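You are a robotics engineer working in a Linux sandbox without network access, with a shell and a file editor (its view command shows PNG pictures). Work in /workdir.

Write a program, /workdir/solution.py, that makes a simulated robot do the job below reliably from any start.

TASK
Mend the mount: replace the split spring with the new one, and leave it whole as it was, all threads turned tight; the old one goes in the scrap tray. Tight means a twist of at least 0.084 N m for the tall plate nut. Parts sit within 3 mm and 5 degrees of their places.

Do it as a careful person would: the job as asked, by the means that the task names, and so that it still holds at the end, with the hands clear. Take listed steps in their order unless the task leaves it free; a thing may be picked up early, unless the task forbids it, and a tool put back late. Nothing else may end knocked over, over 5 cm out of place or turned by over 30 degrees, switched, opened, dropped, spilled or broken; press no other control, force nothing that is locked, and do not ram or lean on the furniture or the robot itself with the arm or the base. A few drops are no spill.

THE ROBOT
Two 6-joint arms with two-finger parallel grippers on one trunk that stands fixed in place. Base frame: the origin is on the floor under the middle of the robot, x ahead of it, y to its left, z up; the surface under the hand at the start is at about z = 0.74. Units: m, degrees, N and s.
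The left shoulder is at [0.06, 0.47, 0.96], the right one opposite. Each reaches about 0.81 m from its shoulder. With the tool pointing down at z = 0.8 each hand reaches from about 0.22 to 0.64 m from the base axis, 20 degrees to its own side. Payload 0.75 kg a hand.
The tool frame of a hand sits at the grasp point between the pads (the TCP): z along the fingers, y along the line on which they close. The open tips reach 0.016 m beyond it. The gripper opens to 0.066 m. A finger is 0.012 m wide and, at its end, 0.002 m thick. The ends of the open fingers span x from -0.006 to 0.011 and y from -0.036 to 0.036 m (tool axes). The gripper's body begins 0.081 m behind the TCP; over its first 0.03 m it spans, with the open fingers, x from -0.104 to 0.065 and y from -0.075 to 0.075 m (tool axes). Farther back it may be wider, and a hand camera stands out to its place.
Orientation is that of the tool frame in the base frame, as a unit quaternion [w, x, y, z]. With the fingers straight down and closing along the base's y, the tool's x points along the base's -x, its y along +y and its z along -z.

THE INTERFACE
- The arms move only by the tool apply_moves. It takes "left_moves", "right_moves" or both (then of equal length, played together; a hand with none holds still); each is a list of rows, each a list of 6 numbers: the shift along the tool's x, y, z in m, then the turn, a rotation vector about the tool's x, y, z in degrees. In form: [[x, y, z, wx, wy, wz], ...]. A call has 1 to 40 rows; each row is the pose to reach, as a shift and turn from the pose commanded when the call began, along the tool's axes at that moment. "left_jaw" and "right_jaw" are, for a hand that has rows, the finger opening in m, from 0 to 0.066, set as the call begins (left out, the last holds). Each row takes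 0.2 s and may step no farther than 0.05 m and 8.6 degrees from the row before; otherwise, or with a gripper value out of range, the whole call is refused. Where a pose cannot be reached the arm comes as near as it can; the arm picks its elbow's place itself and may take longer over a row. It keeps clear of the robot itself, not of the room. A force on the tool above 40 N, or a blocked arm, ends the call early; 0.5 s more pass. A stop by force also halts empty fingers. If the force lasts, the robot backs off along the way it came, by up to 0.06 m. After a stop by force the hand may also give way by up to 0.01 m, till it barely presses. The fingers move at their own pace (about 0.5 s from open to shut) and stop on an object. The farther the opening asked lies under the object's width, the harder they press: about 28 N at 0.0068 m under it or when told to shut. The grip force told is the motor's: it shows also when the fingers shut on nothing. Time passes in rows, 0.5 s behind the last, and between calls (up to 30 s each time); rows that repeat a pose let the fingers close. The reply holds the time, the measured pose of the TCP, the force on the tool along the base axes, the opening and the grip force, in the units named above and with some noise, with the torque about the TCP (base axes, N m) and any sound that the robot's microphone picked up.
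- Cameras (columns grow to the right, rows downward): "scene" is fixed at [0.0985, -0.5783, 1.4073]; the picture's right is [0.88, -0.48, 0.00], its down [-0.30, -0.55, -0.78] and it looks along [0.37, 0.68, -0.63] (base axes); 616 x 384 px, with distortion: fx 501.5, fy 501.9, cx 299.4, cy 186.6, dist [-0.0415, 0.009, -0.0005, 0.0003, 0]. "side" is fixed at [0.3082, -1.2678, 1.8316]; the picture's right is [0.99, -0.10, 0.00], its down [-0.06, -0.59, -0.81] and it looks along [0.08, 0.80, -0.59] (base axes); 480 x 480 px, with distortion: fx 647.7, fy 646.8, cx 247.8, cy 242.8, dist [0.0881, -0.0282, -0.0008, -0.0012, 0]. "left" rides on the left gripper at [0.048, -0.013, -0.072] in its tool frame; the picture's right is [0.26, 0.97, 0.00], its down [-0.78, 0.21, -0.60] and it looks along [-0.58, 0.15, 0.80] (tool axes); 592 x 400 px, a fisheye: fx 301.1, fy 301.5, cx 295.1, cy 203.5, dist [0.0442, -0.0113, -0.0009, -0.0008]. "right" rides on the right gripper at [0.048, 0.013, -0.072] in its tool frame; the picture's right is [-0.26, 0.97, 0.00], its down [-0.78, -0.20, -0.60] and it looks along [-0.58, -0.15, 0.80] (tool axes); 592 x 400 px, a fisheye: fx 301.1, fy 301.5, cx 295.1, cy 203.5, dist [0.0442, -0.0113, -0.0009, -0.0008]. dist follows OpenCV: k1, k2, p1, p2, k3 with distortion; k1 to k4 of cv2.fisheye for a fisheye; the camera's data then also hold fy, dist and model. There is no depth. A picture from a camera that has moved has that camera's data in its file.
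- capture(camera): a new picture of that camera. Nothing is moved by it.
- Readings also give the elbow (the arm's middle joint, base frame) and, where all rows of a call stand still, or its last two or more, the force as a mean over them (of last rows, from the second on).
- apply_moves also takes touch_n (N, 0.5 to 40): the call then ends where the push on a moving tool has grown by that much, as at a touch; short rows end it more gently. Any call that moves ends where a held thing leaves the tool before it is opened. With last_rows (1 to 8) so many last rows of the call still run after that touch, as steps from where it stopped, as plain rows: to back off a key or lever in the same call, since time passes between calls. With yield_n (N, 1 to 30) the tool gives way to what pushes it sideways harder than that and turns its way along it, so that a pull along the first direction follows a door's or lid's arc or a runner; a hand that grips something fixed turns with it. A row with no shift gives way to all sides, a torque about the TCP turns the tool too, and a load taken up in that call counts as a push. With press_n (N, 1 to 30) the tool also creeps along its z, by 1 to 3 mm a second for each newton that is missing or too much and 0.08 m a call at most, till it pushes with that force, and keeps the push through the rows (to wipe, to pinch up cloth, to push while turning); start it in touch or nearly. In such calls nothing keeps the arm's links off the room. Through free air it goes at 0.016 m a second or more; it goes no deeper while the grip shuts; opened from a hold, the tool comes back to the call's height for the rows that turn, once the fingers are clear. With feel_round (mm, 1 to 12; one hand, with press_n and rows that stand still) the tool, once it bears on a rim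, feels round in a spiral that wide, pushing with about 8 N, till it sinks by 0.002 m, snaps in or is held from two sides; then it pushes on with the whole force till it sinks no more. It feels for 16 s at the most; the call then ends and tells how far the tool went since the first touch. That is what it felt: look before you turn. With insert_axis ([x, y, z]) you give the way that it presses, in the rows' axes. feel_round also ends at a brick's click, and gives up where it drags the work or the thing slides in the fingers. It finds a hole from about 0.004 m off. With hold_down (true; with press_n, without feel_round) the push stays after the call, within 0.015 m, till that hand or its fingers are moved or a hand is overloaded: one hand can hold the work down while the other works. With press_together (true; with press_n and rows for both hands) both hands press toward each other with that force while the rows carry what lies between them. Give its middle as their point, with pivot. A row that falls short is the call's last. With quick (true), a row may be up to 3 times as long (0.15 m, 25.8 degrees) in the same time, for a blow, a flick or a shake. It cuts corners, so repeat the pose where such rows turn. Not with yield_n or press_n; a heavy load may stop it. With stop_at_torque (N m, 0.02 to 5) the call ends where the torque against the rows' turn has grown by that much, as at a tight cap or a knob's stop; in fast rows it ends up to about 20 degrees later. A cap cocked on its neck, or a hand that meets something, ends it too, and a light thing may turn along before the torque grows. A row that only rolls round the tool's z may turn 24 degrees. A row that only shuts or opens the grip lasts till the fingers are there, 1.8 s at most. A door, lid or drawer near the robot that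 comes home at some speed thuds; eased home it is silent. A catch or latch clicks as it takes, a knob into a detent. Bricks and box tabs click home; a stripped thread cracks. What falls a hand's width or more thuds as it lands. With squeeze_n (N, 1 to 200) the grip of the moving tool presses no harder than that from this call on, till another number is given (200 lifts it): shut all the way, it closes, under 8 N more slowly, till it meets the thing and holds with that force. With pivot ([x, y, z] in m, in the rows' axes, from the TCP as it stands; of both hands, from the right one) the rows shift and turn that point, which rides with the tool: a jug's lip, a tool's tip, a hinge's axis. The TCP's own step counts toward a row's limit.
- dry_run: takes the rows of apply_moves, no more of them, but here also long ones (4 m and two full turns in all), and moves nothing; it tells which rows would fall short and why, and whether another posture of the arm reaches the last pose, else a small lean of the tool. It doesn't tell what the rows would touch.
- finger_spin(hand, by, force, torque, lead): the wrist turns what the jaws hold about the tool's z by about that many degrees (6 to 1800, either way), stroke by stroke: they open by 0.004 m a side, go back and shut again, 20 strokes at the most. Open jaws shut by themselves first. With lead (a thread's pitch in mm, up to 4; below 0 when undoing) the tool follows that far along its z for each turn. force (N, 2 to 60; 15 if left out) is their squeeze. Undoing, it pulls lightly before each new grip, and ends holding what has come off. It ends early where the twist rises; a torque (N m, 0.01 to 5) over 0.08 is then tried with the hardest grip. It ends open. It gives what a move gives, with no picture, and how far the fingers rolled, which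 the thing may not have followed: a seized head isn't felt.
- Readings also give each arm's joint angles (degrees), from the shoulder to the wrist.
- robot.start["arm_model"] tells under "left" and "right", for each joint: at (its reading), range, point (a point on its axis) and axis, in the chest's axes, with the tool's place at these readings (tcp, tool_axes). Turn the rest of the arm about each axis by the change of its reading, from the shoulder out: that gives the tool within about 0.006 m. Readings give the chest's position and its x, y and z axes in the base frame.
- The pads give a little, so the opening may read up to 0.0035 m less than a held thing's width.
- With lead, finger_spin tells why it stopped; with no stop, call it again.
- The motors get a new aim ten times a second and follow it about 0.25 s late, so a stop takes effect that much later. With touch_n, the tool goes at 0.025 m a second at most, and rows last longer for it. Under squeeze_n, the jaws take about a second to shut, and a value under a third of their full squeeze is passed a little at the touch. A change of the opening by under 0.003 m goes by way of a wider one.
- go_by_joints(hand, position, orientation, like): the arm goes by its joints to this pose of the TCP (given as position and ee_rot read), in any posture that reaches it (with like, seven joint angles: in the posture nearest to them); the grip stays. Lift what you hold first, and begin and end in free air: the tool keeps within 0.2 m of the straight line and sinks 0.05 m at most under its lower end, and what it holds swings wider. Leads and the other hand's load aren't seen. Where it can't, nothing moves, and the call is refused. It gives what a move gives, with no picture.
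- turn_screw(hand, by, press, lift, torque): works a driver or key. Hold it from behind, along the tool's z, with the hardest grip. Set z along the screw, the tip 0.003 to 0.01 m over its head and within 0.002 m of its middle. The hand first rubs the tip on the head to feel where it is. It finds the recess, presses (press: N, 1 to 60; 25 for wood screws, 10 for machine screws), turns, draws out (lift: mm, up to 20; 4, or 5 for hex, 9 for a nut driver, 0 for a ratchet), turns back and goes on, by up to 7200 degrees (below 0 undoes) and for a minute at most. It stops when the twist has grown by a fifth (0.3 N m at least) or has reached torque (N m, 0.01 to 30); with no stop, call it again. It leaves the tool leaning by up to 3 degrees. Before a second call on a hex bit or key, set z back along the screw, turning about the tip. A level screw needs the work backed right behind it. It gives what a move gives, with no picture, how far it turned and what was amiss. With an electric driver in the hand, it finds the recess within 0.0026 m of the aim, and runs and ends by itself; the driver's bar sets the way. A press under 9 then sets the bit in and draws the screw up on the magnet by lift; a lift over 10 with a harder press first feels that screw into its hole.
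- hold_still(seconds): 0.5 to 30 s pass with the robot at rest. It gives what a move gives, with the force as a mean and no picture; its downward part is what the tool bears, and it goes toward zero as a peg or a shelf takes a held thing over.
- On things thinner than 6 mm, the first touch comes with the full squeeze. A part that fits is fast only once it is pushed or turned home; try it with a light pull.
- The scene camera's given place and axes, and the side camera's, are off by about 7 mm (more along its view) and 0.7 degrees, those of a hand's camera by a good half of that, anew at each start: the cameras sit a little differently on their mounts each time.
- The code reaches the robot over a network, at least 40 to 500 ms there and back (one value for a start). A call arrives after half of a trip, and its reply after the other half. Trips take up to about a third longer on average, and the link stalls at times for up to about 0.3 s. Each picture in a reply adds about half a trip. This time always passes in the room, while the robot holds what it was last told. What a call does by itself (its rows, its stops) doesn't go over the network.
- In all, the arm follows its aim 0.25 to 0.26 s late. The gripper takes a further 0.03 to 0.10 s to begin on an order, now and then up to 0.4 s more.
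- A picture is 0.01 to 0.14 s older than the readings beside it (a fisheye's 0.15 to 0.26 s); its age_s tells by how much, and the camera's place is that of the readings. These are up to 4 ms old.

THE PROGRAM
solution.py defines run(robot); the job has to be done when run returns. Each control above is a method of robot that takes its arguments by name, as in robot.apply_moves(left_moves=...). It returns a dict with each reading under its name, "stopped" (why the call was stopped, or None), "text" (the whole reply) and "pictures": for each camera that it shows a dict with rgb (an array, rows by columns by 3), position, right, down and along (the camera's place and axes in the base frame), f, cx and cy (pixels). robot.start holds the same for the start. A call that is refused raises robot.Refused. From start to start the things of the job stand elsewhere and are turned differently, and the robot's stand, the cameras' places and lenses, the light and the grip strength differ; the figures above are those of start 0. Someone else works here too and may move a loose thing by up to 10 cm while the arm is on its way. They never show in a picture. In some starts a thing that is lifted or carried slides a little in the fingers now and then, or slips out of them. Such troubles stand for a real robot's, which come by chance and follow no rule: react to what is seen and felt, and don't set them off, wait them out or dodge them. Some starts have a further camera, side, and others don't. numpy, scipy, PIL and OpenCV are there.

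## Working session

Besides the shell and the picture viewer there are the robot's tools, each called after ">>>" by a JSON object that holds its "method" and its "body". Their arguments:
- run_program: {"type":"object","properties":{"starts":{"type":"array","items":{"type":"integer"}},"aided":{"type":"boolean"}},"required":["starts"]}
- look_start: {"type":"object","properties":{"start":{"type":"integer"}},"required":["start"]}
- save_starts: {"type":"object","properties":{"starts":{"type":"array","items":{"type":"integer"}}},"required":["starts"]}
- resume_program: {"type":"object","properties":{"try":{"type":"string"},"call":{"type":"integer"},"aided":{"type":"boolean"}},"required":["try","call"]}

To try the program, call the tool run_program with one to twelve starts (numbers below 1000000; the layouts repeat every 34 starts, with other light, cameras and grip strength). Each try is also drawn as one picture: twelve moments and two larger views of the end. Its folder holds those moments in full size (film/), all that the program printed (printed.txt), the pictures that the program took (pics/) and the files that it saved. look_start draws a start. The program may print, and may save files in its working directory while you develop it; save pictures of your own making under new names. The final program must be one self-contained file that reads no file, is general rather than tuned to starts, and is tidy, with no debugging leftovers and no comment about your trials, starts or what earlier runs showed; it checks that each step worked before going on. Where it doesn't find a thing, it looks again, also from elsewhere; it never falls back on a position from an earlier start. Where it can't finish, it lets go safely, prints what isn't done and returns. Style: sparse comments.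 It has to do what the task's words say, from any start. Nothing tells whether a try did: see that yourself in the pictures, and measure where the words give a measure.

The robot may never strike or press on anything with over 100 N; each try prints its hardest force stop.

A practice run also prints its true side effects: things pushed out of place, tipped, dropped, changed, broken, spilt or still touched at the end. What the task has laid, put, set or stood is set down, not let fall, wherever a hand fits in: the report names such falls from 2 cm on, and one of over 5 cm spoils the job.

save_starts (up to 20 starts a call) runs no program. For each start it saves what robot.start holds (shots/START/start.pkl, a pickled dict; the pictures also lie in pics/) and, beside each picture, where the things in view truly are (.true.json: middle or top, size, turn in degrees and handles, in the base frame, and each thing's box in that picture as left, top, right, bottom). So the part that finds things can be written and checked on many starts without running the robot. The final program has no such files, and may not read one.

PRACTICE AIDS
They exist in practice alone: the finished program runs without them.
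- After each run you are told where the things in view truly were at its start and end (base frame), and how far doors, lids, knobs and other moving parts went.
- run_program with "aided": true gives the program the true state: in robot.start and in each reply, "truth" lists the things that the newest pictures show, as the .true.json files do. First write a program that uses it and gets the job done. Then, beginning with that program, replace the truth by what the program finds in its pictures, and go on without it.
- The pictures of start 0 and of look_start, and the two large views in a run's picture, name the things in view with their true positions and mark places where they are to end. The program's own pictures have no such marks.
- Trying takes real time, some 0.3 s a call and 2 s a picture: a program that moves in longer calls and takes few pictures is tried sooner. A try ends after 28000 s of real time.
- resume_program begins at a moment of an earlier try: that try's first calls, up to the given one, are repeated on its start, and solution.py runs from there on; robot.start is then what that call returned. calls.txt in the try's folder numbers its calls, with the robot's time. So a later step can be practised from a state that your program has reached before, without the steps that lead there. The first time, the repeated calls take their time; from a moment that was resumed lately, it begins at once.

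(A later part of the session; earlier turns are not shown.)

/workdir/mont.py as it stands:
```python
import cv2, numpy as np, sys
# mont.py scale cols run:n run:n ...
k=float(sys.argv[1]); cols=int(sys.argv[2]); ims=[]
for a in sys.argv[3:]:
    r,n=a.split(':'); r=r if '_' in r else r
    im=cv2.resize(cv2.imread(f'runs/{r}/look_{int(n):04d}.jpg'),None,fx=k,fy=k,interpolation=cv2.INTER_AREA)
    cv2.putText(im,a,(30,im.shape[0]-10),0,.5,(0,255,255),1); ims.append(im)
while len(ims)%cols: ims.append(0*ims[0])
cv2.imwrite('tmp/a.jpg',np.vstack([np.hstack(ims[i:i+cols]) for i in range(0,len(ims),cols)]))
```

>>> {"method": "run_program", "body": {"starts": [36,54,57,60,61,48,52,53,66,67,41,45]}}

```text
start 36: the program ran to its end; ended at 936 s after 406 calls; force stops 0; side effects: sp split was dropped, not set down; picture: runs/018_start36/film.png
truly, at the start (base frame, m): spring middle [0.49, -0.17, 0.763], turned -90.0 degrees; thick clamp plate middle [0.395, 0.116, 0.806], turned -90.0 degrees; thick clamp plate middle [0.395, 0.024, 0.806], turned -90.0 degrees; tall plate nut middle [0.375, 0.116, 0.814], turned -90.0 degrees; tall plate nut middle [0.415, 0.116, 0.814], turned -90.0 degrees; tall plate nut middle [0.375, 0.024, 0.814], turned -90.0 degrees; tall plate nut middle [0.415, 0.024, 0.814], turned -90.0 degrees; split spring middle [0.395, 0.07, 0.8], turned -90.0 degrees; scrap top [0.37, 0.32, 0.755], turned -90.0 degrees; rocker spring mount middle [0.395, 0.07, 0.784], turned -90.0 degrees; scrap tray middle [0.37, 0.32, 0.765], turned -90.0 degrees; spring job board middle [0.41, 0.07, 0.75], turned -90.0 degrees; spring leaflet middle [0.734, 0.13, 0.873], turned -98.0 degrees
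truly, at the end (base frame, m): spring middle [0.49, -0.17, 0.763], turned -90.0 degrees; thick clamp plate middle [0.257, 0.29, 0.754], turned -1.0 degrees; thick clamp plate middle [0.26, 0.213, 0.754], turned 0.0 degrees; tall plate nut middle [0.253, 0.125, 0.756], turned -30.0 degrees; tall plate nut middle [0.286, 0.14, 0.756], turned -30.0 degrees; tall plate nut middle [0.285, 0.102, 0.756], turned -30.0 degrees; tall plate nut middle [0.255, 0.08, 0.756], turned -31.0 degrees; split spring middle [0.373, 0.278, 0.772], turned -90.0 degrees; scrap top [0.37, 0.32, 0.755], turned -90.0 degrees; scrap tray middle [0.37, 0.32, 0.765], turned -90.0 degrees; rocker spring mount middle [0.394, 0.072, 0.784], turned -90.0 degrees; spring job board middle [0.41, 0.07, 0.75], turned -90.0 degrees
INJECT drop plate [-105.   98.  108.] 249
-
INJECT drop plate [-50. 110. 106.] 317
-
INJECT drop split spring [-22. 197. 111.] 386
-
Stopped: the tray was not found. Not done: scrapping the split spring; fitting the new spring; fitting a plate; fitting a plate.
done 406 935.7

start 54: the program ran to its end; ended at 920 s after 445 calls; force stops 0; side effects: none; picture: runs/018_start54/film.png
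truly, at the start (base frame, m): spring middle [0.49, -0.17, 0.763], turned -90.0 degrees; thick clamp plate middle [0.395, 0.116, 0.806], turned -90.0 degrees; thick clamp plate middle [0.395, 0.024, 0.806], turned -90.0 degrees; tall plate nut middle [0.375, 0.116, 0.814], turned -90.0 degrees; tall plate nut middle [0.415, 0.116, 0.814], turned -90.0 degrees; tall plate nut middle [0.375, 0.024, 0.814], turned -90.0 degrees; tall plate nut middle [0.415, 0.024, 0.814], turned -90.0 degrees; split spring middle [0.395, 0.07, 0.8], turned -90.0 degrees; scrap top [0.37, 0.32, 0.755], turned -90.0 degrees; rocker spring mount middle [0.395, 0.07, 0.784], turned -90.0 degrees; spring job board middle [0.41, 0.07, 0.75], turned -90.0 degrees; scrap tray middle [0.37, 0.32, 0.765], turned -90.0 degrees
truly, at the end (base frame, m): spring middle [0.49, -0.17, 0.763], turned -90.0 degrees; thick clamp plate middle [0.278, 0.192, 0.754], turned -180.0 degrees; thick clamp plate middle [0.281, -0.066, 0.754], turned 91.0 degrees; tall plate nut middle [0.257, 0.121, 0.756], turned -30.0 degrees; tall plate nut middle [0.287, 0.063, 0.756], turned -30.0 degrees; tall plate nut middle [0.285, 0.102, 0.756], turned -30.0 degrees; tall plate nut middle [0.256, 0.083, 0.756], turned -30.0 degrees; split spring middle [0.368, 0.322, 0.758], turned 90.0 degrees; scrap top [0.37, 0.32, 0.755], turned -90.0 degrees; scrap tray middle [0.37, 0.32, 0.765], turned -90.0 degrees; rocker spring mount middle [0.394, 0.073, 0.784], turned -90.0 degrees; spring job board middle [0.41, 0.07, 0.75], turned -90.0 degrees
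INJECT drop plate [  5. -48.  95.] 223
-
INJECT drop plate [-43.  74. 105.] 300
-
INJECT drop split spring [ -0.  31. 109.] 369
-
Stopped: the tray was not found. Not done: scrapping the split spring; fitting the new spring; fitting a plate; fitting a plate.
done 445 920.3

start 57: the program ran to its end; ended at 852 s after 425 calls; force stops 0; side effects: none; picture: runs/018_start57/film.png
truly, at the start (base frame, m): spring middle [0.49, -0.17, 0.763], turned -90.0 degrees; thick clamp plate middle [0.395, 0.116, 0.806], turned -90.0 degrees; thick clamp plate middle [0.395, 0.024, 0.806], turned -90.0 degrees; tall plate nut middle [0.375, 0.116, 0.814], turned -90.0 degrees; tall plate nut middle [0.415, 0.116, 0.814], turned -90.0 degrees; tall plate nut middle [0.375, 0.024, 0.814], turned -90.0 degrees; tall plate nut middle [0.415, 0.024, 0.814], turned -90.0 degrees; split spring middle [0.395, 0.07, 0.8], turned -90.0 degrees; scrap top [0.37, 0.32, 0.755], turned -90.0 degrees; rocker spring mount middle [0.395, 0.07, 0.784], turned -90.0 degrees; spring job board middle [0.41, 0.07, 0.75], turned -90.0 degrees; scrap tray middle [0.37, 0.32, 0.765], turned -90.0 degrees
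truly, at the end (base frame, m): spring middle [0.49, -0.17, 0.763], turned -90.0 degrees; thick clamp plate middle [0.261, 0.272, 0.754], turned 0.0 degrees; thick clamp plate middle [0.28, 0.192, 0.754], turned 0.0 degrees; tall plate nut middle [0.26, 0.133, 0.756], turned -31.0 degrees; tall plate nut middle [0.284, 0.065, 0.756], turned -31.0 degrees; tall plate nut middle [0.283, 0.104, 0.756], turned -31.0 degrees; tall plate nut middle [0.252, 0.085, 0.756], turned -31.0 degrees; split spring middle [0.365, 0.316, 0.758], turned -90.0 degrees; scrap top [0.37, 0.32, 0.755], turned -90.0 degrees; scrap tray middle [0.37, 0.32, 0.765], turned -90.0 degrees; rocker spring mount middle [0.394, 0.073, 0.784], turned -90.0 degrees; spring job board middle [0.41, 0.07, 0.75], turned -90.0 degrees
INJECT drop plate [  3. -47.  85.] 248
-
INJECT drop split spring [-4. -5. 88.] 345
-
INJECT tray [-14. 269.  -0.] 367
Stopped: the tray was not found. Not done: scrapping the split spring; fitting the new spring; fitting a plate; fitting a plate.
done 425 852.4

start 60: the program ran to its end; ended at 1073 s after 475 calls; force stops 0; side effects: none; picture: runs/018_start60/film.png
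truly, at the start (base frame, m): spring middle [0.49, -0.17, 0.763], turned -90.0 degrees; thick clamp plate middle [0.395, 0.116, 0.806], turned -90.0 degrees; thick clamp plate middle [0.395, 0.024, 0.806], turned -90.0 degrees; tall plate nut middle [0.375, 0.116, 0.814], turned -90.0 degrees; tall plate nut middle [0.415, 0.116, 0.814], turned -90.0 degrees; tall plate nut middle [0.375, 0.024, 0.814], turned -90.0 degrees; tall plate nut middle [0.415, 0.024, 0.814], turned -90.0 degrees; split spring middle [0.395, 0.07, 0.8], turned -90.0 degrees; scrap top [0.37, 0.32, 0.755], turned -90.0 degrees; rocker spring mount middle [0.395, 0.07, 0.784], turned -90.0 degrees; spring job board middle [0.41, 0.07, 0.75], turned -90.0 degrees; scrap tray middle [0.37, 0.32, 0.765], turned -90.0 degrees
truly, at the end (base frame, m): spring middle [0.49, -0.17, 0.763], turned -90.0 degrees; thick clamp plate middle [0.261, 0.267, 0.754], turned 0.0 degrees; thick clamp plate middle [0.281, 0.192, 0.754], turned 1.0 degrees; tall plate nut middle [0.254, 0.123, 0.756], turned -31.0 degrees; tall plate nut middle [0.286, 0.064, 0.756], turned -31.0 degrees; tall plate nut middle [0.286, 0.102, 0.756], turned -31.0 degrees; tall plate nut middle [0.253, 0.081, 0.756], turned -31.0 degrees; split spring middle [0.389, 0.354, 0.772], turned -85.0 degrees; scrap top [0.37, 0.32, 0.755], turned -90.0 degrees; scrap tray middle [0.37, 0.32, 0.765], turned -90.0 degrees; rocker spring mount middle [0.394, 0.073, 0.784], turned -90.0 degrees; spring job board middle [0.41, 0.07, 0.75], turned -90.0 degrees
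INJECT drop plate [-28.  -2. 104.] 256
-
INJECT drop plate [ -5.  44. 103.] 329
-
INJECT drop split spring [  3.  -4. 103.] 403
-
INJECT tray [-10. 286.   0.] 427
the split spring slipped out of the fingers
Stopped: the tray was not found. Not done: scrapping the split spring; fitting the new spring; fitting a plate; fitting a plate.
done 475 1072.4

start 61: the program ran to its end; ended at 883 s after 443 calls; force stops 0; side effects: none; picture: runs/018_start61/film.png
truly, at the start (base frame, m): spring middle [0.49, -0.17, 0.763], turned -90.0 degrees; thick clamp plate middle [0.395, 0.116, 0.806], turned -90.0 degrees; thick clamp plate middle [0.395, 0.024, 0.806], turned -90.0 degrees; tall plate nut middle [0.375, 0.116, 0.814], turned -90.0 degrees; tall plate nut middle [0.415, 0.116, 0.814], turned -90.0 degrees; tall plate nut middle [0.375, 0.024, 0.814], turned -90.0 degrees; tall plate nut middle [0.415, 0.024, 0.814], turned -90.0 degrees; split spring middle [0.395, 0.07, 0.8], turned -90.0 degrees; scrap top [0.37, 0.32, 0.755], turned -90.0 degrees; rocker spring mount middle [0.395, 0.07, 0.784], turned -90.0 degrees; spring job board middle [0.41, 0.07, 0.75], turned -90.0 degrees; scrap tray middle [0.37, 0.32, 0.765], turned -90.0 degrees
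truly, at the end (base frame, m): spring middle [0.49, -0.17, 0.763], turned -90.0 degrees; thick clamp plate middle [0.262, 0.27, 0.754], turned 0.0 degrees; thick clamp plate middle [0.279, 0.192, 0.754], turned -180.0 degrees; tall plate nut middle [0.259, 0.124, 0.756], turned -31.0 degrees; tall plate nut middle [0.289, 0.063, 0.756], turned -91.0 degrees; tall plate nut middle [0.286, 0.101, 0.756], turned -31.0 degrees; tall plate nut middle [0.254, 0.082, 0.756], turned -31.0 degrees; split spring middle [0.369, 0.318, 0.758], turned -89.0 degrees; scrap top [0.37, 0.32, 0.755], turned -90.0 degrees; scrap tray middle [0.37, 0.32, 0.765], turned -90.0 degrees; rocker spring mount middle [0.393, 0.073, 0.784], turned -90.0 degrees; spring job board middle [0.41, 0.07, 0.75], turned -90.0 degrees
INJECT drop plate [-91.  86. 109.] 246
-
INJECT drop plate [-55. 109. 105.] 292
-
INJECT drop split spring [-6. -4. 96.] 356
-
Stopped: the tray was not found. Not done: scrapping the split spring; fitting the new spring; fitting a plate; fitting a plate.
done 443 883.1

start 48: the program ran to its end; ended at 1015 s after 488 calls; force stops 0; side effects: sp split was dropped, not set down; picture: runs/018_start48/film.png
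truly, at the start (base frame, m): spring middle [0.49, -0.22, 0.763], turned -90.0 degrees; thick clamp plate middle [0.395, 0.066, 0.806], turned -90.0 degrees; thick clamp plate middle [0.395, -0.026, 0.806], turned -90.0 degrees; tall plate nut middle [0.375, 0.066, 0.814], turned -90.0 degrees; tall plate nut middle [0.415, 0.066, 0.814], turned -90.0 degrees; tall plate nut middle [0.375, -0.026, 0.814], turned -90.0 degrees; tall plate nut middle [0.415, -0.026, 0.814], turned -90.0 degrees; split spring middle [0.395, 0.02, 0.8], turned -90.0 degrees; scrap top [0.37, 0.27, 0.755], turned -90.0 degrees; rocker spring mount middle [0.395, 0.02, 0.784], turned -90.0 degrees; scrap tray middle [0.37, 0.27, 0.765], turned -90.0 degrees; spring job board middle [0.41, 0.02, 0.75], turned -90.0 degrees; spring leaflet middle [0.704, 0.102, 0.873], turned -88.0 degrees
truly, at the end (base frame, m): spring middle [0.49, -0.22, 0.763], turned -90.0 degrees; thick clamp plate middle [0.28, 0.14, 0.754], turned -180.0 degrees; thick clamp plate middle [0.282, -0.117, 0.754], turned -90.0 degrees; tall plate nut middle [0.284, 0.053, 0.756], turned -29.0 degrees; tall plate nut middle [0.256, 0.032, 0.756], turned -30.0 degrees; tall plate nut middle [0.285, -0.01, 0.756], turned -151.0 degrees; tall plate nut middle [0.254, -0.029, 0.756], turned -151.0 degrees; split spring middle [0.398, 0.23, 0.772], turned -86.0 degrees; scrap top [0.37, 0.27, 0.755], turned -90.0 degrees; scrap tray middle [0.37, 0.27, 0.765], turned -90.0 degrees; rocker spring mount middle [0.394, 0.021, 0.784], turned -90.0 degrees; spring job board middle [0.41, 0.02, 0.75], turned -90.0 degrees
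INJECT drop plate [ -63. -100.  105.] 237
-
the plate slipped out of the fingers
INJECT drop plate [ 1. 60. 96.] 328
-
INJECT drop split spring [ 2.  6. 84.] 398
-
INJECT tray [-38. 231.  -0.] 420
the split spring slipped out of the fingers
the split spring slipped out of the fingers
Stopped: the tray was not found. Not done: scrapping the split spring; fitting the new spring; fitting a plate; fitting a plate.
done 488 1015.3

start 52: the program ran to its end; ended at 879 s after 446 calls; force stops 0; side effects: none; picture: runs/018_start52/film.png
truly, at the start (base frame, m): spring middle [0.49, -0.22, 0.763], turned -90.0 degrees; thick clamp plate middle [0.395, 0.066, 0.806], turned -90.0 degrees; thick clamp plate middle [0.395, -0.026, 0.806], turned -90.0 degrees; tall plate nut middle [0.375, 0.066, 0.814], turned -90.0 degrees; tall plate nut middle [0.415, 0.066, 0.814], turned -90.0 degrees; tall plate nut middle [0.375, -0.026, 0.814], turned -90.0 degrees; tall plate nut middle [0.415, -0.026, 0.814], turned -90.0 degrees; split spring middle [0.395, 0.02, 0.8], turned -90.0 degrees; scrap top [0.37, 0.27, 0.755], turned -90.0 degrees; rocker spring mount middle [0.395, 0.02, 0.784], turned -90.0 degrees; scrap tray middle [0.37, 0.27, 0.765], turned -90.0 degrees; spring job board middle [0.41, 0.02, 0.75], turned -90.0 degrees; spring leaflet middle [0.721, 0.029, 0.873], turned -84.0 degrees
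truly, at the end (base frame, m): spring middle [0.49, -0.22, 0.763], turned -90.0 degrees; thick clamp plate middle [0.278, 0.141, 0.754], turned 0.0 degrees; thick clamp plate middle [0.281, -0.119, 0.754], turned 92.0 degrees; tall plate nut middle [0.285, 0.052, 0.756], turned -90.0 degrees; tall plate nut middle [0.254, 0.032, 0.756], turned -30.0 degrees; tall plate nut middle [0.283, -0.01, 0.756], turned -149.0 degrees; tall plate nut middle [0.262, -0.039, 0.756], turned -150.0 degrees; split spring middle [0.37, 0.269, 0.758], turned -90.0 degrees; scrap top [0.37, 0.27, 0.755], turned -90.0 degrees; scrap tray middle [0.37, 0.27, 0.765], turned -90.0 degrees; rocker spring mount middle [0.394, 0.021, 0.784], turned -90.0 degrees; spring job board middle [0.41, 0.02, 0.75], turned -90.0 degrees
INJECT drop plate [-14. -56. 106.] 247
-
INJECT drop plate [-5. 44. 88.] 295
-
INJECT drop split spring [ -4.  83. 108.] 368
-
INJECT tray [-38. 258.  -0.] 389
Stopped: the tray was not found. Not done: scrapping the split spring; fitting the new spring; fitting a plate; fitting a plate.
done 446 878.9

start 53: the program ran to its end; ended at 880 s after 396 calls; force stops 0; side effects: none; picture: runs/018_start53/film.png
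truly, at the start (base frame, m): spring middle [0.49, -0.22, 0.763], turned -90.0 degrees; thick clamp plate middle [0.395, 0.066, 0.806], turned -90.0 degrees; thick clamp plate middle [0.395, -0.026, 0.806], turned -90.0 degrees; tall plate nut middle [0.375, 0.066, 0.814], turned -90.0 degrees; tall plate nut middle [0.415, 0.066, 0.814], turned -90.0 degrees; tall plate nut middle [0.375, -0.026, 0.814], turned -90.0 degrees; tall plate nut middle [0.415, -0.026, 0.814], turned -90.0 degrees; split spring middle [0.395, 0.02, 0.8], turned -90.0 degrees; scrap top [0.37, 0.27, 0.755], turned -90.0 degrees; rocker spring mount middle [0.395, 0.02, 0.784], turned -90.0 degrees; spring job board middle [0.41, 0.02, 0.75], turned -90.0 degrees; scrap tray middle [0.37, 0.27, 0.765], turned -90.0 degrees
truly, at the end (base frame, m): spring middle [0.49, -0.22, 0.763], turned -90.0 degrees; thick clamp plate middle [0.281, 0.138, 0.754], turned 180.0 degrees; thick clamp plate middle [0.285, -0.124, 0.754], turned -90.0 degrees; tall plate nut middle [0.285, 0.059, 0.756], turned -30.0 degrees; tall plate nut middle [0.256, 0.081, 0.756], turned -31.0 degrees; tall plate nut middle [0.286, -0.011, 0.756], turned -151.0 degrees; tall plate nut middle [0.271, 0.02, 0.756], turned -151.0 degrees; split spring middle [0.37, 0.269, 0.758], turned -90.0 degrees; scrap top [0.37, 0.271, 0.755], turned -90.0 degrees; scrap tray middle [0.37, 0.271, 0.765], turned -90.0 degrees; rocker spring mount middle [0.394, 0.02, 0.784], turned -90.0 degrees; spring job board middle [0.41, 0.02, 0.75], turned -90.0 degrees
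INJECT drop plate [ -3. -48.  90.] 224
-
INJECT drop plate [-5. 50. 94.] 292
-
INJECT tray [ -7. 280.  -0.] 365
Stopped: the tray was not found. Not done: scrapping the split spring; fitting the new spring; fitting a plate; fitting a plate.
done 396 880.0

start 66: the program ran to its end; ended at 1112 s after 458 calls; force stops 0; side effects: none; picture: runs/018_start66/film.png
truly, at the start (base frame, m): spring middle [0.49, -0.22, 0.763], turned -90.0 degrees; thick clamp plate middle [0.395, 0.066, 0.806], turned -90.0 degrees; thick clamp plate middle [0.395, -0.026, 0.806], turned -90.0 degrees; tall plate nut middle [0.375, 0.066, 0.814], turned -90.0 degrees; tall plate nut middle [0.415, 0.066, 0.814], turned -90.0 degrees; tall plate nut middle [0.375, -0.026, 0.814], turned -90.0 degrees; tall plate nut middle [0.415, -0.026, 0.814], turned -90.0 degrees; split spring middle [0.395, 0.02, 0.8], turned -90.0 degrees; scrap top [0.37, 0.27, 0.755], turned -90.0 degrees; scrap tray middle [0.37, 0.27, 0.765], turned -90.0 degrees; rocker spring mount middle [0.395, 0.02, 0.784], turned -90.0 degrees; spring job board middle [0.41, 0.02, 0.75], turned -90.0 degrees
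truly, at the end (base frame, m): spring middle [0.49, -0.22, 0.763], turned -90.0 degrees; thick clamp plate middle [0.281, 0.138, 0.754], turned 180.0 degrees; thick clamp plate middle [0.284, -0.118, 0.754], turned -90.0 degrees; tall plate nut middle [0.285, 0.05, 0.756], turned -31.0 degrees; tall plate nut middle [0.254, 0.031, 0.756], turned -31.0 degrees; tall plate nut middle [0.285, -0.01, 0.756], turned -150.0 degrees; tall plate nut middle [0.254, -0.03, 0.756], turned -150.0 degrees; split spring middle [0.37, 0.268, 0.758], turned -90.0 degrees; scrap top [0.37, 0.27, 0.755], turned -90.0 degrees; scrap tray middle [0.37, 0.27, 0.765], turned -90.0 degrees; rocker spring mount middle [0.395, 0.02, 0.784], turned -90.0 degrees; spring job board middle [0.41, 0.02, 0.75], turned -90.0 degrees
INJECT drop plate [-39. -78. 104.] 235
-
INJECT drop plate [-13.  54. 104.] 308
-
INJECT drop split spring [ 2. -1. 98.] 381
-
INJECT tray [ 28. 259.  -0.] 402
Stopped: the tray was not found. Not done: scrapping the split spring; fitting the new spring; fitting a plate; fitting a plate.
done 458 1112.1

start 67: the program ran to its end; ended at 641 s after 251 calls; force stops 0; side effects: none; picture: runs/018_start67/film.png
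truly, at the start (base frame, m): spring middle [0.49, -0.12, 0.763], turned -90.0 degrees; thick clamp plate middle [0.395, 0.166, 0.806], turned -90.0 degrees; thick clamp plate middle [0.395, 0.074, 0.806], turned -90.0 degrees; tall plate nut middle [0.375, 0.166, 0.814], turned -90.0 degrees; tall plate nut middle [0.415, 0.166, 0.814], turned -90.0 degrees; tall plate nut middle [0.375, 0.074, 0.814], turned -90.0 degrees; tall plate nut middle [0.415, 0.074, 0.814], turned -90.0 degrees; split spring middle [0.395, 0.12, 0.8], turned -90.0 degrees; scrap top [0.37, 0.37, 0.755], turned -90.0 degrees; rocker spring mount middle [0.395, 0.12, 0.784], turned -90.0 degrees; spring job board middle [0.41, 0.12, 0.75], turned -90.0 degrees; scrap tray middle [0.37, 0.37, 0.765], turned -90.0 degrees; spring leaflet middle [0.741, 0.091, 0.873], turned -93.0 degrees
truly, at the end (base frame, m): spring middle [0.49, -0.12, 0.763], turned -90.0 degrees; thick clamp plate middle [0.394, 0.168, 0.806], turned -90.0 degrees; thick clamp plate middle [0.228, 0.179, 0.751], turned 55.0 degrees; tall plate nut middle [0.27, 0.184, 0.756], turned -30.0 degrees; tall plate nut middle [0.285, 0.084, 0.756], turned -90.0 degrees; tall plate nut middle [0.287, 0.152, 0.756], turned -30.0 degrees; tall plate nut middle [0.272, 0.121, 0.756], turned -30.0 degrees; split spring middle [0.394, 0.122, 0.8], turned -90.0 degrees; scrap top [0.37, 0.37, 0.755], turned -90.0 degrees; scrap tray middle [0.37, 0.37, 0.765], turned -90.0 degrees; rocker spring mount middle [0.393, 0.123, 0.784], turned -90.0 degrees; spring job board middle [0.41, 0.12, 0.75], turned -90.0 degrees
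INJECT drop plate [-66.  53. 107.] 231
-
Stopped: the plate was not found. Not done: taking off a plate; taking off a plate; scrapping the split spring; fitting the new spring; fitting a plate; fitting a plate.
done 251 640.6

start 41: the program ran to its end; ended at 959 s after 484 calls; force stops 0; side effects: none; picture: runs/018_start41/film.png
truly, at the start (base frame, m): spring middle [0.54, -0.17, 0.763], turned -90.0 degrees; thick clamp plate middle [0.445, 0.116, 0.806], turned -90.0 degrees; thick clamp plate middle [0.445, 0.024, 0.806], turned -90.0 degrees; tall plate nut middle [0.425, 0.116, 0.814], turned -90.0 degrees; tall plate nut middle [0.465, 0.116, 0.814], turned -90.0 degrees; tall plate nut middle [0.425, 0.024, 0.814], turned -90.0 degrees; tall plate nut middle [0.465, 0.024, 0.814], turned -90.0 degrees; split spring middle [0.445, 0.07, 0.8], turned -90.0 degrees; scrap top [0.42, 0.32, 0.755], turned -90.0 degrees; rocker spring mount middle [0.445, 0.07, 0.784], turned -90.0 degrees; scrap tray middle [0.42, 0.32, 0.765], turned -90.0 degrees; spring job board middle [0.46, 0.07, 0.75], turned -90.0 degrees
truly, at the end (base frame, m): spring middle [0.54, -0.17, 0.763], turned -90.0 degrees; thick clamp plate middle [0.31, 0.33, 0.754], turned 0.0 degrees; thick clamp plate middle [0.309, 0.252, 0.754], turned -1.0 degrees; tall plate nut middle [0.308, 0.153, 0.756], turned -31.0 degrees; tall plate nut middle [0.312, 0.192, 0.756], turned -91.0 degrees; tall plate nut middle [0.317, 0.118, 0.756], turned -31.0 degrees; tall plate nut middle [0.313, 0.081, 0.756], turned -31.0 degrees; split spring middle [0.421, 0.317, 0.758], turned -90.0 degrees; scrap top [0.42, 0.32, 0.755], turned -90.0 degrees; scrap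 tray middle [0.42, 0.32, 0.765], turned -90.0 degrees; rocker spring mount middle [0.422, 0.09, 0.784], turned -90.0 degrees; spring job board middle [0.46, 0.07, 0.75], turned -90.0 degrees
INJECT drop plate [-51.  50. 104.] 246
-
INJECT drop plate [  2.  49. 100.] 317
-
INJECT drop split spring [13. -0. 91.] 386
-
INJECT tray [-38. 227.   0.] 409
the split spring slipped out of the fingers
Stopped: the tray was not found. Not done: scrapping the split spring; fitting the new spring; fitting a plate; fitting a plate.
done 484 959.0

start 45: the program ran to its end; ended at 1009 s after 491 calls; force stops 0; side effects: none; picture: runs/018_start45/film.png
truly, at the start (base frame, m): spring middle [0.54, -0.22, 0.763], turned -90.0 degrees; thick clamp plate middle [0.445, 0.066, 0.806], turned -90.0 degrees; thick clamp plate middle [0.445, -0.026, 0.806], turned -90.0 degrees; tall plate nut middle [0.425, 0.066, 0.814], turned -90.0 degrees; tall plate nut middle [0.465, 0.066, 0.814], turned -90.0 degrees; tall plate nut middle [0.425, -0.026, 0.814], turned -90.0 degrees; tall plate nut middle [0.465, -0.026, 0.814], turned -90.0 degrees; split spring middle [0.445, 0.02, 0.8], turned -90.0 degrees; scrap top [0.42, 0.27, 0.755], turned -90.0 degrees; scrap tray middle [0.42, 0.27, 0.765], turned -90.0 degrees; rocker spring mount middle [0.445, 0.02, 0.784], turned -90.0 degrees; spring job board middle [0.46, 0.02, 0.75], turned -90.0 degrees; spring leaflet middle [0.766, -0.032, 0.873], turned -86.0 degrees
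truly, at the end (base frame, m): spring middle [0.54, -0.22, 0.763], turned -90.0 degrees; thick clamp plate middle [0.31, 0.15, 0.754], turned 0.0 degrees; thick clamp plate middle [0.309, -0.136, 0.754], turned 0.0 degrees; tall plate nut middle [0.317, 0.055, 0.756], turned -31.0 degrees; tall plate nut middle [0.318, 0.095, 0.756], turned -30.0 degrees; tall plate nut middle [0.319, -0.029, 0.756], turned -150.0 degrees; tall plate nut middle [0.319, 0.012, 0.756], turned -150.0 degrees; split spring middle [0.422, 0.27, 0.758], turned -90.0 degrees; scrap top [0.42, 0.27, 0.755], turned -90.0 degrees; scrap tray middle [0.42, 0.27, 0.765], turned -90.0 degrees; rocker spring mount middle [0.427, 0.005, 0.784], turned -91.0 degrees; spring job board middle [0.46, 0.02, 0.75], turned -90.0 degrees
INJECT drop plate [-44. -82. 105.] 266
-
INJECT drop plate [-75. 117. 110.] 343
-
INJECT drop split spring [-0. 14. 90.] 413
-
Stopped: the tray was not found. Not done: scrapping the split spring; fitting the new spring; fitting a plate; fitting a plate.
done 491 1008.6
```

```bash
cd /workdir; for s in 60 48 41; do echo == $s; awk '/INJECT tray/{on=1} on' runs/018_start$s/trace.txt | sed -E 's/^ +//; s/  +/ /g; s/\[ /[/g' | grep -v '^[<>] plan' | cut -c1-150 | head -$([ $s = 48 ] && echo 75 || echo 20); done
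```

```text
== 60
INJECT tray [-10. 286. 0.]
#428 move l H[134.7 74. 102.4] y90.0 q6 54 lag 0.4 o57.1/33 Fz-2 T0.05
#429 move l H[133.9 64.8 51.1] y89.0 q6 54 lag 0.2 o57.1/33 Fz3 T-0.03
> lower (left) t=946
#430 move l H[132. 63.1 4.8] y89.1 q6 54 lag 0.5 o57.1/32 Fz3 T-0.04
#431 move l H[133.6 65.1 1.7] y88.8 q6 55 lag 0.3 o57.1/33 Fz4 T0.01
#432 move l H[136. 64.1 1.7] y89.1 q6 54 lag 0.1 o57.1/33 Fz6 T0.02
#433 move l H[136.2 64. 1.5] y89.0 q6 54 lag 0.6 o57.1/33 Fz9 T0.01
#434 relax l H[136.1 64. 1.7] y89.0 q6 54 lag -0.0 o57.1/33 Fz-1 T-0.01
#435 jaws l t[136.6 61.7 -0.2] y89.4 q6 54 lag -0.0 o66.1/0 Fz-2 T-0.02
#436 move l t[136.7 62.1 28.2] y89.3 q6 54 lag -0.2 o66.1/0 Fz-6 T0.03
#437 LOOK corr [0.6 1.7 1. 0.7 0.7 0. ] mo85/123 sp118/118 
> reach_for (left, split spring[137. 65. -0.], [-3. 0. 15.]) t=959
#438 move l t[136.1 65.1 100.1] y89.2 q6 54 lag -0.3 o66.1/0 Fz-5 T0.01
#439 move l t[136.9 60.6 104. ] y89.2 q6 54 lag 0.1 o66.1/0 Fz-1 T-0.06
#440 LOOK corr [-0.8 -0.1 0.2 0.1 -0.2 0.5] mo167/287 sp112/112 
#441 move l t[136.6 61.7 23.8] y89.4 q6 55 lag 0.3 o66.1/0 Fz3 T0.02
#442 LOOK corr [1.1 0.9 -1.4 0. 0.1 -0.7] mo82/120 sp113/114 
#443 move l t[135.9 61.7 12.9] y89.2 q6 54 lag 0.2 o66.1/0 Fz3 T-0.01
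#444 move l t[136.5 64.7 0. ] y89.2 q6 55 lag 0.4 o66.1/0 Fz3 T-0.03
== 48
INJECT tray [-38. 231. -0.]
#421 move l H[136.4 110.5 106.1] y90.3 q6 -123 lag 0.5 o57.2/33 Fz-2 T-0.03
#422 move l H[135.2 107.1 43.4] y90.0 q6 -124 lag 0.3 o57.2/33 Fz2 T-0.01
> lower (left) t=850
#423 move l H[136.2 106.3 10. ] y89.9 q6 -124 lag 0.1 o57.2/33 Fz3 T0.02
#424 move l H[135.1 106.9 6.7] y89.9 q6 -124 lag -0.2 o57.2/33 Fz2 T0.04
#425 move l H[134.7 108.9 2.5] y90.3 q6 -125 lag 0.2 o57.2/32 Fz1 T-0.02
#426 move l H[136.4 106.4 2.3] y89.7 q6 -124 lag -0.0 o57.2/33 Fz0 T-0.04
#427 move l H[136.8 106.2 2.5] y90.1 q6 -124 lag -0.2 o57.2/33 Fz10 T-0.03
#428 relax l H[136.8 105.3 3.9] y90.1 q6 -124 lag 0.1 o57.2/33 Fz1 T-0.02
#429 jaws l t[136.6 109.3 2.6] y-90.0 q6 -124 lag 0.3 o65.8/0 Fz2 T0.03
#430 move l t[134.9 109.9 25.8] y-90.1 q6 -124 lag 0.2 o65.8/0 Fz-6 T-0.01
#431 LOOK corr [2.3 -0.1 0. -1.4 -0.7 0.3] mo68/108 sp112/112 
> reach_for (left, split spring[139. 105. -0.], [4. 0. 14.]) t=862
#432 move l t[136.2 108.9 101.6] y-89.7 q6 -124 lag 0.5 o65.8/0 Fz-4 T-0.02
#433 move l t[139.5 109.6 103.5] y-89.7 q6 -122 lag 0.4 o65.8/0 Fz-1 T0.00
#434 LOOK corr [-3.5 -2. 3.4 0.3 -0.7 -1. ] mo214/299 sp122/122 
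#435 move l t[139.3 106.1 24.6] y-89.6 q6 -123 lag 0.0 o65.8/0 Fz4 T-0.01
#436 LOOK corr [4.1 1.6 -0.1 -0.2 0.8 0.9] mo70/111 sp118/118 
#437 move l t[139.4 106.4 12.6] y-89.8 q6 -123 lag 0.3 o65.8/0 Fz3 T0.06
#438 move l t[138.9 109. 2.6] y-89.5 q6 -123 lag -0.0 o65.8/0 Fz9 T0.01
#439 relax l t[138.7 109.2 0.3] y-89.5 q6 -123 lag -0.0 o65.8/0 Fz0 T-0.03
< reach_for True
#440 jaws l t[138.7 109. 0.4] y-89.5 q6 -123 lag 0.1 o57.1/33 Fz2 T0.00
< pick left
> lift (left) t=874
#441 move l H[135.5 106.5 0.4] y90.4 q6 -123 lag 0.2 o57.1/33 Fz-7 T-0.01
#442 move l H[139.8 105.7 10.6] y90.3 q6 -123 lag 0.1 o57.1/33 Fz-6 T-0.05
#443 move l H[137.9 104.6 19.8] y90.6 q6 -123 lag 0.3 o57.1/33 Fz-7 T-0.02
#444 move l H[141.1 103.4 33. ] y90.2 q6 -123 lag -0.0 o57.1/33 Fz-5 T0.01
!!#445 apply_moves t=881.0 stopped=stopped in row 5 (left hand): the held thing left the tool; the commanded pose is now the measured one | 
> recover (split spring[139. 104. 0.]) t=881
#446 move l t[100.3 133.7 151. ] y143.7 q6 2 lag 0.3 o65.9/0 Fz-0 T0.03
#447 LOOK corr [-4.8 -0.3 0.2 -0. -0.5 -0.1] mo185/276 
#448 move l t[66.1 87.5 153.4] y-166.6 q6 -53 lag -0.0 o65.9/0 Fz-2 T-0.04
#449 LOOK corr [1.3 1.6 -0.6 0.3 0.2 -0.8] mo156/198 
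#450 move l t[132.6 174.9 152.2] y94.0 q6 57 lag 0.7 o65.9/0 Fz-2 T0.02
#451 LOOK corr [-1. -2.5 2.3 -0.2 -0.4 0.4] mo209/260 
HUNT split spring [136.4 105.2 2.9] n [-2. 1. 100.] x [0. 100. -1.] rating 0.94
> scrap (split spring[136. 105. 0.]) t=895
> search (tray[-38. 231. -0.]) t=895
#452 move l t[-75.1 259.6 150.1] y143.0 q6 -0 lag -0.1 o65.9/0 Fz-0 T0.00
#453 LOOK corr [-0.1 0.2 -2.9 -0.4 0.6 1.6] mo84/125 
> identify (<<run_path>.View object at 0x7, tray[-38. 231. -0.], 140) t=914
< identify False
#454 move l t[-108.7 218.1 147.5] y-166.5 q6 -59 lag -0.2 o65.9/0 Fz-2 T-0.06
#455 LOOK corr [-2.3 3.7 -5.6 -0.8 0.2 -0.7] mo113/202 
> identify (<<run_path>.View object at 0x7, tray[-32. 241. -0.], 140) t=918
< identify True
> fetch (split spring[136. 105. 0.], [-26. 242. 4.]) t=918
> pick (split spring[136. 105. 0.], [-26. 242. 4.]) t=918
> reach_for (left, split spring[136. 105. 0.], [5. 0. 14.]) t=918
#456 move l t[133.5 109.7 101.2] y-90.3 q6 -119 lag -0.4 o65.9/0 Fz-1 T-0.02
#457 LOOK corr [2.4 -1.2 8.4 1.2 -0.6 -1.4] mo225/306 sp137/137 
#458 move l t[138.6 105.4 24. ] y-89.9 q6 -120 lag 0.1 o65.9/0 Fz3 T-0.06
#459 LOOK corr [4.6 -0.8 1.5 -0.3 -0.2 1.3] mo70/114 sp128/128 
#460 move l t[138. 106.8 10.6] y-90.4 q6 -118 lag -0.0 o65.9/0 Fz3 T0.04
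#461 move l t[136.8 108.8 2.6] y-89.8 q6 -119 lag 0.2 o65.8/0 Fz7 T0.08
#462 move l t[138.2 107.9 2.5] y-90.2 q6 -118 lag 0.3 o65.7/0 Fz10 T0.05
#463 relax l t[139.3 107.4 0.6] y-90.2 q6 -118 lag -0.1 o66.0/0 Fz-2 T0.00
< reach_for True
#464 jaws l t[140. 106. 3.7] y-90.2 q6 -118 lag -0.1 o57.2/32 Fz-2 T-0.01
< pick left
> lift (left) t=934
#465 move l H[139.5 106.8 3.6] y90.0 q6 -118 lag 0.2 o57.2/32 Fz-7 T0.03
#466 move l H[140.2 104.4 15.8] y89.5 q6 -117 lag -0.0 o57.2/33 Fz-6 T-0.01
#467 move l H[140.3 104.8 26.8] y90.0 q6 -118 lag -0.1 o57.2/33 Fz-6 T-0.01
#468 move l H[138.9 105.3 95.9] y89.8 q6 -119 lag -0.2 o57.2/33 Fz-7 T0.01
< fetch left
!!#469 apply_moves t=942.3 stopped=stopped in row 9 (left hand): the held thing left the tool; the commanded pose is now the measured one | 
> recover (split spring[-4. 224. 0.]) t=942
#470 move l t[-39.5 249.1 150.7] y145.1 q6 0 lag 0.1 o65.9/0 Fz-2 T0.06
#471 LOOK corr [-4.6 -2.4 -2.4 0.5 0.4 0.9] mo126/148 
#472 move l t[-74. 206.3 149. ] y-164.8 q6 -57 lag -0.3 o65.9/0 Fz-2 T0.01
#473 LOOK corr [-1.6 -0.5 0.3 0.4 0.2 -0.4] mo134/246 
== 41
INJECT tray [-38. 227. 0.]
#410 move l H[132.8 95.3 102.3] y-89.5 q6 -119 lag -0.2 o57.3/32 Fz-2 T0.03
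#411 move l H[131.7 93.3 47. ] y-89.9 q6 -119 lag 0.3 o57.3/32 Fz2 T-0.06
> lower (left) t=807
#412 move l H[131.6 93.1 6.7] y-89.9 q6 -119 lag 0.3 o57.3/32 Fz2 T-0.01
#413 move l H[132.3 92.9 4.6] y-90.2 q6 -118 lag -0.2 o57.3/32 Fz7 T-0.11
#414 relax l H[132.5 92.7 6.2] y-90.2 q6 -118 lag 0.1 o57.3/32 Fz0 T0.05
#415 jaws l t[132.6 92.5 4.3] y-90.7 q6 -118 lag 0.1 o66.0/0 Fz-0 T-0.02
#416 move l t[131.6 93.5 30. ] y-90.7 q6 -118 lag -0.1 o66.0/0 Fz-6 T-0.03
#417 LOOK corr [3.4 3.4 -2.5 2.6 -0.5 0.6] mo91/154 sp117/118 
> reach_for (left, split spring[136. 93. -0.], [-3. 0. 15.]) t=815
#418 move l t[135.9 97.4 102.6] y-90.1 q6 -118 lag -0.1 o66.0/0 Fz-5 T-0.01
#419 move l t[137.7 95.7 103.5] y-88.9 q6 -119 lag -0.0 o66.0/0 Fz-1 T-0.02
#420 LOOK corr [-1.9 -1.1 0.4 0.6 -0. 0.4] mo235/337 sp126/126 
#421 move l t[134.2 95.2 23.5] y-89.2 q6 -117 lag 0.4 o66.0/0 Fz3 T-0.03
#422 LOOK corr [1. 1.6 0.6 -0.6 0.2 -0.3] mo83/148 sp122/122 
#423 move l t[135.7 95.4 11.2] y-89.4 q6 -118 lag -0.2 o66.0/0 Fz2 T-0.01
#424 move l t[136.9 95.9 1.6] y-88.8 q6 -118 lag -0.2 o65.9/0 Fz3 T-0.03
#425 move l t[137.5 95.8 1.1] y-88.8 q6 -118 lag 0.3 o65.5/0 Fz6 T0.10
#426 move l t[137.9 95.5 1.3] y-89.3 q6 -117 lag -0.0 o66.2/0 Fz11 T-0.02
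```

```bash
cd /workdir && tail -42 runs/018_start54/trace.txt | sed -E 's/^ +//; s/  +/ /g; s/\[ /[/g' | cut -c1-150 | head -24;  tail -40 runs/018_start67/trace.txt | grep -E "HUNT|LOOK|INJ"; python mont.py .5 3 018_start54:433 018_start54:435 018_start54:439 018_start67:234 018_start67:236 018_start67:238
```

```text
> set_down (left, [-25. 251. 4.]) t=860
#421 move l H[-25.9 251.5 99.5] y90.0 q6 53 lag -0.7 o57.3/33 Fz2 T0.04
#422 LOOK corr [0.2 -0.1 0.2 -0.1 0.1 -0.1] mo278/439 grip [-0.1 -0.2 0.2] G[1.8 16.3] H[-25.7 251.3 99.9]
#423 move l H[-25.2 251.1 19.1] y90.0 q6 51 lag -0.8 o57.3/33 Fz3 T0.07
#424 LOOK corr [1.3 1.1 -0.4 0.2 0.1 -0.3] mo101/128 grip [-0.2 0.2 -0.2] G[1.7 16.5] H[-23.9 252.1 18.6]
#425 move l H[-25.6 250.7 5.3] y90.2 q6 49 lag -0.4 o57.3/33 Fz2 T0.09
#426 move l H[-26.1 250.9 3.8] y90.2 q6 50 lag -0.3 o57.3/33 Fz9 T-0.04
#427 relax l H[-26. 250.8 3.9] y90.2 q6 50 lag -0.3 o57.3/33 Fz-2 T-0.07
#428 jaws l t[-25.3 249.4 4.3] y90.3 q6 50 lag -0.1 o66.0/0 Fz-3 T0.01
#429 move l t[-23.5 248.7 36.5] y90.3 q6 51 lag 0.2 o66.0/0 Fz-6 T-0.10
#430 LOOK corr [-1.2 -0. -0.1 0.2 -0.1 0.4] mo142/198 sp126/126 
> in_place (left, split spring[-27. 251. 4.]) t=875
#431 LOOK corr [0.4 -0.1 0.4 -0. 0. -0. ] mo143/199 
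< in_place True
> search (tray[-24. 249. 0.]) t=875
#432 move l t[-25.5 249.5 102.2] y90.7 q6 52 lag 0.3 o66.0/0 Fz-6 T-0.08
#433 move l t[-66.2 269.8 147. ] y152.9 q6 -3 lag -0.3 o66.0/0 Fz-1 T-0.07
#434 LOOK corr [0.1 -0.5 1.1 -0.3 -0.3 -0.3] mo104/130 
> identify (<<run_path>.View object at 0x7, tray[-26. 250. 0.], 140) t=881
< identify False
#435 move l t[-92.2 225. 148. ] y-156.8 q6 -64 lag -0.8 o66.0/0 Fz-2 T-0.04
#436 LOOK corr [0.1 -0.3 -1. 0.2 -0.4 -0. ] mo155/251 
> identify (<<run_path>.View object at 0x7, tray[-26. 247. 0.], 140) t=886
< identify False
   INJECT drop plate [-66.  53. 107.]
  #234 LOOK corr [-0.2 -1.8  0.7 -0.2 -0.2  0.2] mo289/497 
  #236 LOOK corr [ 0.4  1.8  0.1  0.3 -0.1 -0.1] mo267/354 
  #238 LOOK corr [-0.8 -3.3  0.1 -0.6  0.2  0. ] mo294/420 
  HUNT plate [-165.5   56.3    0.2] n [-23.  -9.  97.] x [-79.  60. -14.] rating 0.53
   #240 LOOK corr [ 0.7  1.6  0.2  0.4 -0.1  0.2] mo286/498 
   #242 LOOK corr [-0.3  1.5  0.1  0.1 -0.1 -0.1] mo271/351 
   #244 LOOK corr [-0.1 -3.1 -0.2 -0.3  0.3  0.1] mo301/429 
   #246 LOOK corr [-1.   0.9  1.1  0.1 -0.  -0.6] mo405/563 
   #248 LOOK corr [-0.5  2.2 -1.   0.3 -0.3 -0.1] mo369/422 
   #250 LOOK corr [ 0.1 -2.9  0.4 -0.7  0.2 -0. ] mo351/475 [ WARN:0@0.015] global loadsave.cpp:275 findDecoder imread_('runs/018_start54/look_0433.jpg'): can't open/read file: check file path/integrity
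Traceback (most recent call last):
  File "/workdir/mont.py", line 6, in <module>
    im=cv2.resize(cv2.imread(f'runs/{r}/look_{int(n):04d}.jpg'),None,fx=k,fy=k,interpolation=cv2.INTER_AREA)
cv2.error: OpenCV(4.12.0) /io/opencv/modules/imgproc/src/resize.cpp:4208: error: (-215:Assertion failed) !ssize.empty() in function 'resize'
```

```bash
cd /workdir && for s in 60 41; do echo == $s; grep -B12 -A10 "left the tool" runs/018_start$s/trace.txt | sed -E 's/^ +//; s/  +/ /g; s/\[ /[/g' | grep -v '^[<>] plan' | cut -c1-150; done; echo; grep -B6 -m1 "left the tool" runs/018_start48/trace.txt | cut -c1-150;  python mont.py .5 3 018_start54:434 018_start54:436 018_start48:471 018_start67:234 018_start67:236 018_start67:238
```

```text
== 60
> lift (left) t=977
#449 move l H[135.2 67. 1.8] y89.3 q6 54 lag 0.2 o57.1/33 Fz-7 T0.05
#450 move l H[137.8 66.3 9.2] y88.8 q6 55 lag 0.3 o57.1/33 Fz-6 T-0.03
#451 move l H[138.3 64.3 20.1] y89.3 q6 54 lag 0.1 o57.1/33 Fz-7 T-0.03
#452 move l H[138.2 64.2 30.5] y89.0 q6 55 lag 0.2 o57.1/32 Fz-6 T0.08
#453 move l H[138.8 66.1 101.1] y89.2 q6 54 lag 0.1 o57.1/33 Fz-6 T0.00
< fetch left
#454 move l H[-3.1 281.4 111.7] y95.1 q6 66 lag 0.4 o57.1/33 Fz-3 T-0.01
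> in_place (left, tray[-10. 286. 0.]) t=988
#455 LOOK corr [-1.6 2. 2.4 -0.4 0.7 -0.4] mo217/415 grip UNSEEN [0. 0. 0.] G[3.3 16.3] H[-4.8 283.3 114. ]
< in_place False
> search (tray[-10. 286. 0.]) t=988
!!#456 apply_moves t=996.3 stopped=stopped in row 1 (left hand): the held thing left the tool; the commanded pose is now the measured one | 
> recover (split spring[-6. 283. 0.]) t=996
#457 move l t[-48.8 299.5 148.6] y159.9 q6 0 lag -0.8 o65.8/0 Fz-3 T0.06
#458 LOOK corr [-2.8 3.5 0.5 -0.4 -0.4 0.8] mo97/161 
#459 move l t[-70.6 249.2 148.8] y-150.0 q6 -60 lag -0.3 o65.8/0 Fz-2 T-0.06
#460 LOOK corr [3.9 -5.1 -0.1 0.2 0.3 -0.5] mo74/118 
#461 move l t[-30.3 349.1 154. ] y110.7 q6 60 lag -0.2 o65.8/0 Fz-2 T-0.01
#462 LOOK corr [-1.7 4.6 0.2 0.3 0.3 -0.2] mo251/376 
HUNT split spring [-6. 284.8 20.5] n [-4. -19. 98.] x [-8. 98. 19.] rating 0.59
> scrap (split spring[-6. 285. 18.]) t=1010
> search (tray[-10. 286. 0.]) t=1010
== 41
#424 move l t[136.9 95.9 1.6] y-88.8 q6 -118 lag -0.2 o65.9/0 Fz3 T-0.03
#425 move l t[137.5 95.8 1.1] y-88.8 q6 -118 lag 0.3 o65.5/0 Fz6 T0.10
#426 move l t[137.9 95.5 1.3] y-89.3 q6 -117 lag -0.0 o66.2/0 Fz11 T-0.02
#427 relax l t[137.6 95.4 0.1] y-89.3 q6 -118 lag 0.2 o66.2/0 Fz1 T0.02
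< reach_for True
#428 jaws l t[137.6 95.2 0.2] y-89.3 q6 -118 lag 0.3 o57.3/32 Fz2 T0.03
< pick left
> lift (left) t=829
#429 move l H[134.3 94.8 0.7] y-89.1 q6 -118 lag 0.3 o57.3/32 Fz-7 T0.06
#430 move l H[137.8 91. 11.5] y-89.7 q6 -117 lag 0.2 o57.3/32 Fz-6 T0.00
#431 move l H[139.1 93.7 22.3] y-89.1 q6 -118 lag -0.0 o57.3/32 Fz-6 T0.05
#432 move l H[135.4 93.8 29.8] y-89.3 q6 -118 lag 0.4 o57.3/32 Fz-7 T-0.01
!!#433 apply_moves t=836.0 stopped=stopped in row 5 (left hand): the held thing left the tool; the commanded pose is now the measured one | 
> recover (split spring[136. 93. 0.]) t=836
#434 move l t[95.2 116.1 151.5] y149.9 q6 2 lag 0.4 o66.0/0 Fz-1 T0.08
#435 LOOK corr [-0.7 -0.4 1.4 0.3 0.2 0.9] mo248/358 
#436 move l t[66.9 70.9 151.3] y-160.2 q6 -52 lag 0.0 o66.0/0 Fz-1 T0.00
#437 LOOK corr [-0.2 -0.6 -1.3 -0. -0.7 -0.7] mo160/228 
#438 move l t[122.1 164.6 155.2] y100.2 q6 59 lag 0.4 o66.0/0 Fz1 T0.02
#439 LOOK corr [-2. 0.5 2.6 0.3 0.5 0.8] mo286/356 
HUNT split spring [133.6 94.1 3.9] n [-1. 0. 100.] x [1. -100. 0.] rating 0.94
> scrap (split spring[134. 94. 0.]) t=850
> search (tray[-38. 227. 0.]) t=850

    #276 relax r t[ -65.7 -138.5   -0. ] y179.6 q6 51 lag 0.0 o34.0/0 Fz1 T0.07
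   < reach_for True
   #277 jaws r t[ -65.8 -138.4    0.1] y179.6 q6 51 lag 0.1 o23.3/33 Fz-0 T0.06
  < pick right
  > lift (right) t=560
   #278 move r H[ -68.2 -139.5    7.2] y-0.4 q6 50 lag 0.2 o23.3/33 Fz-7 T0.02
 !!#280 apply_moves t=563.3 stopped=stopped in row 2 (right hand): the held thing left the tool; the commanded pose is now the measured one | 
```

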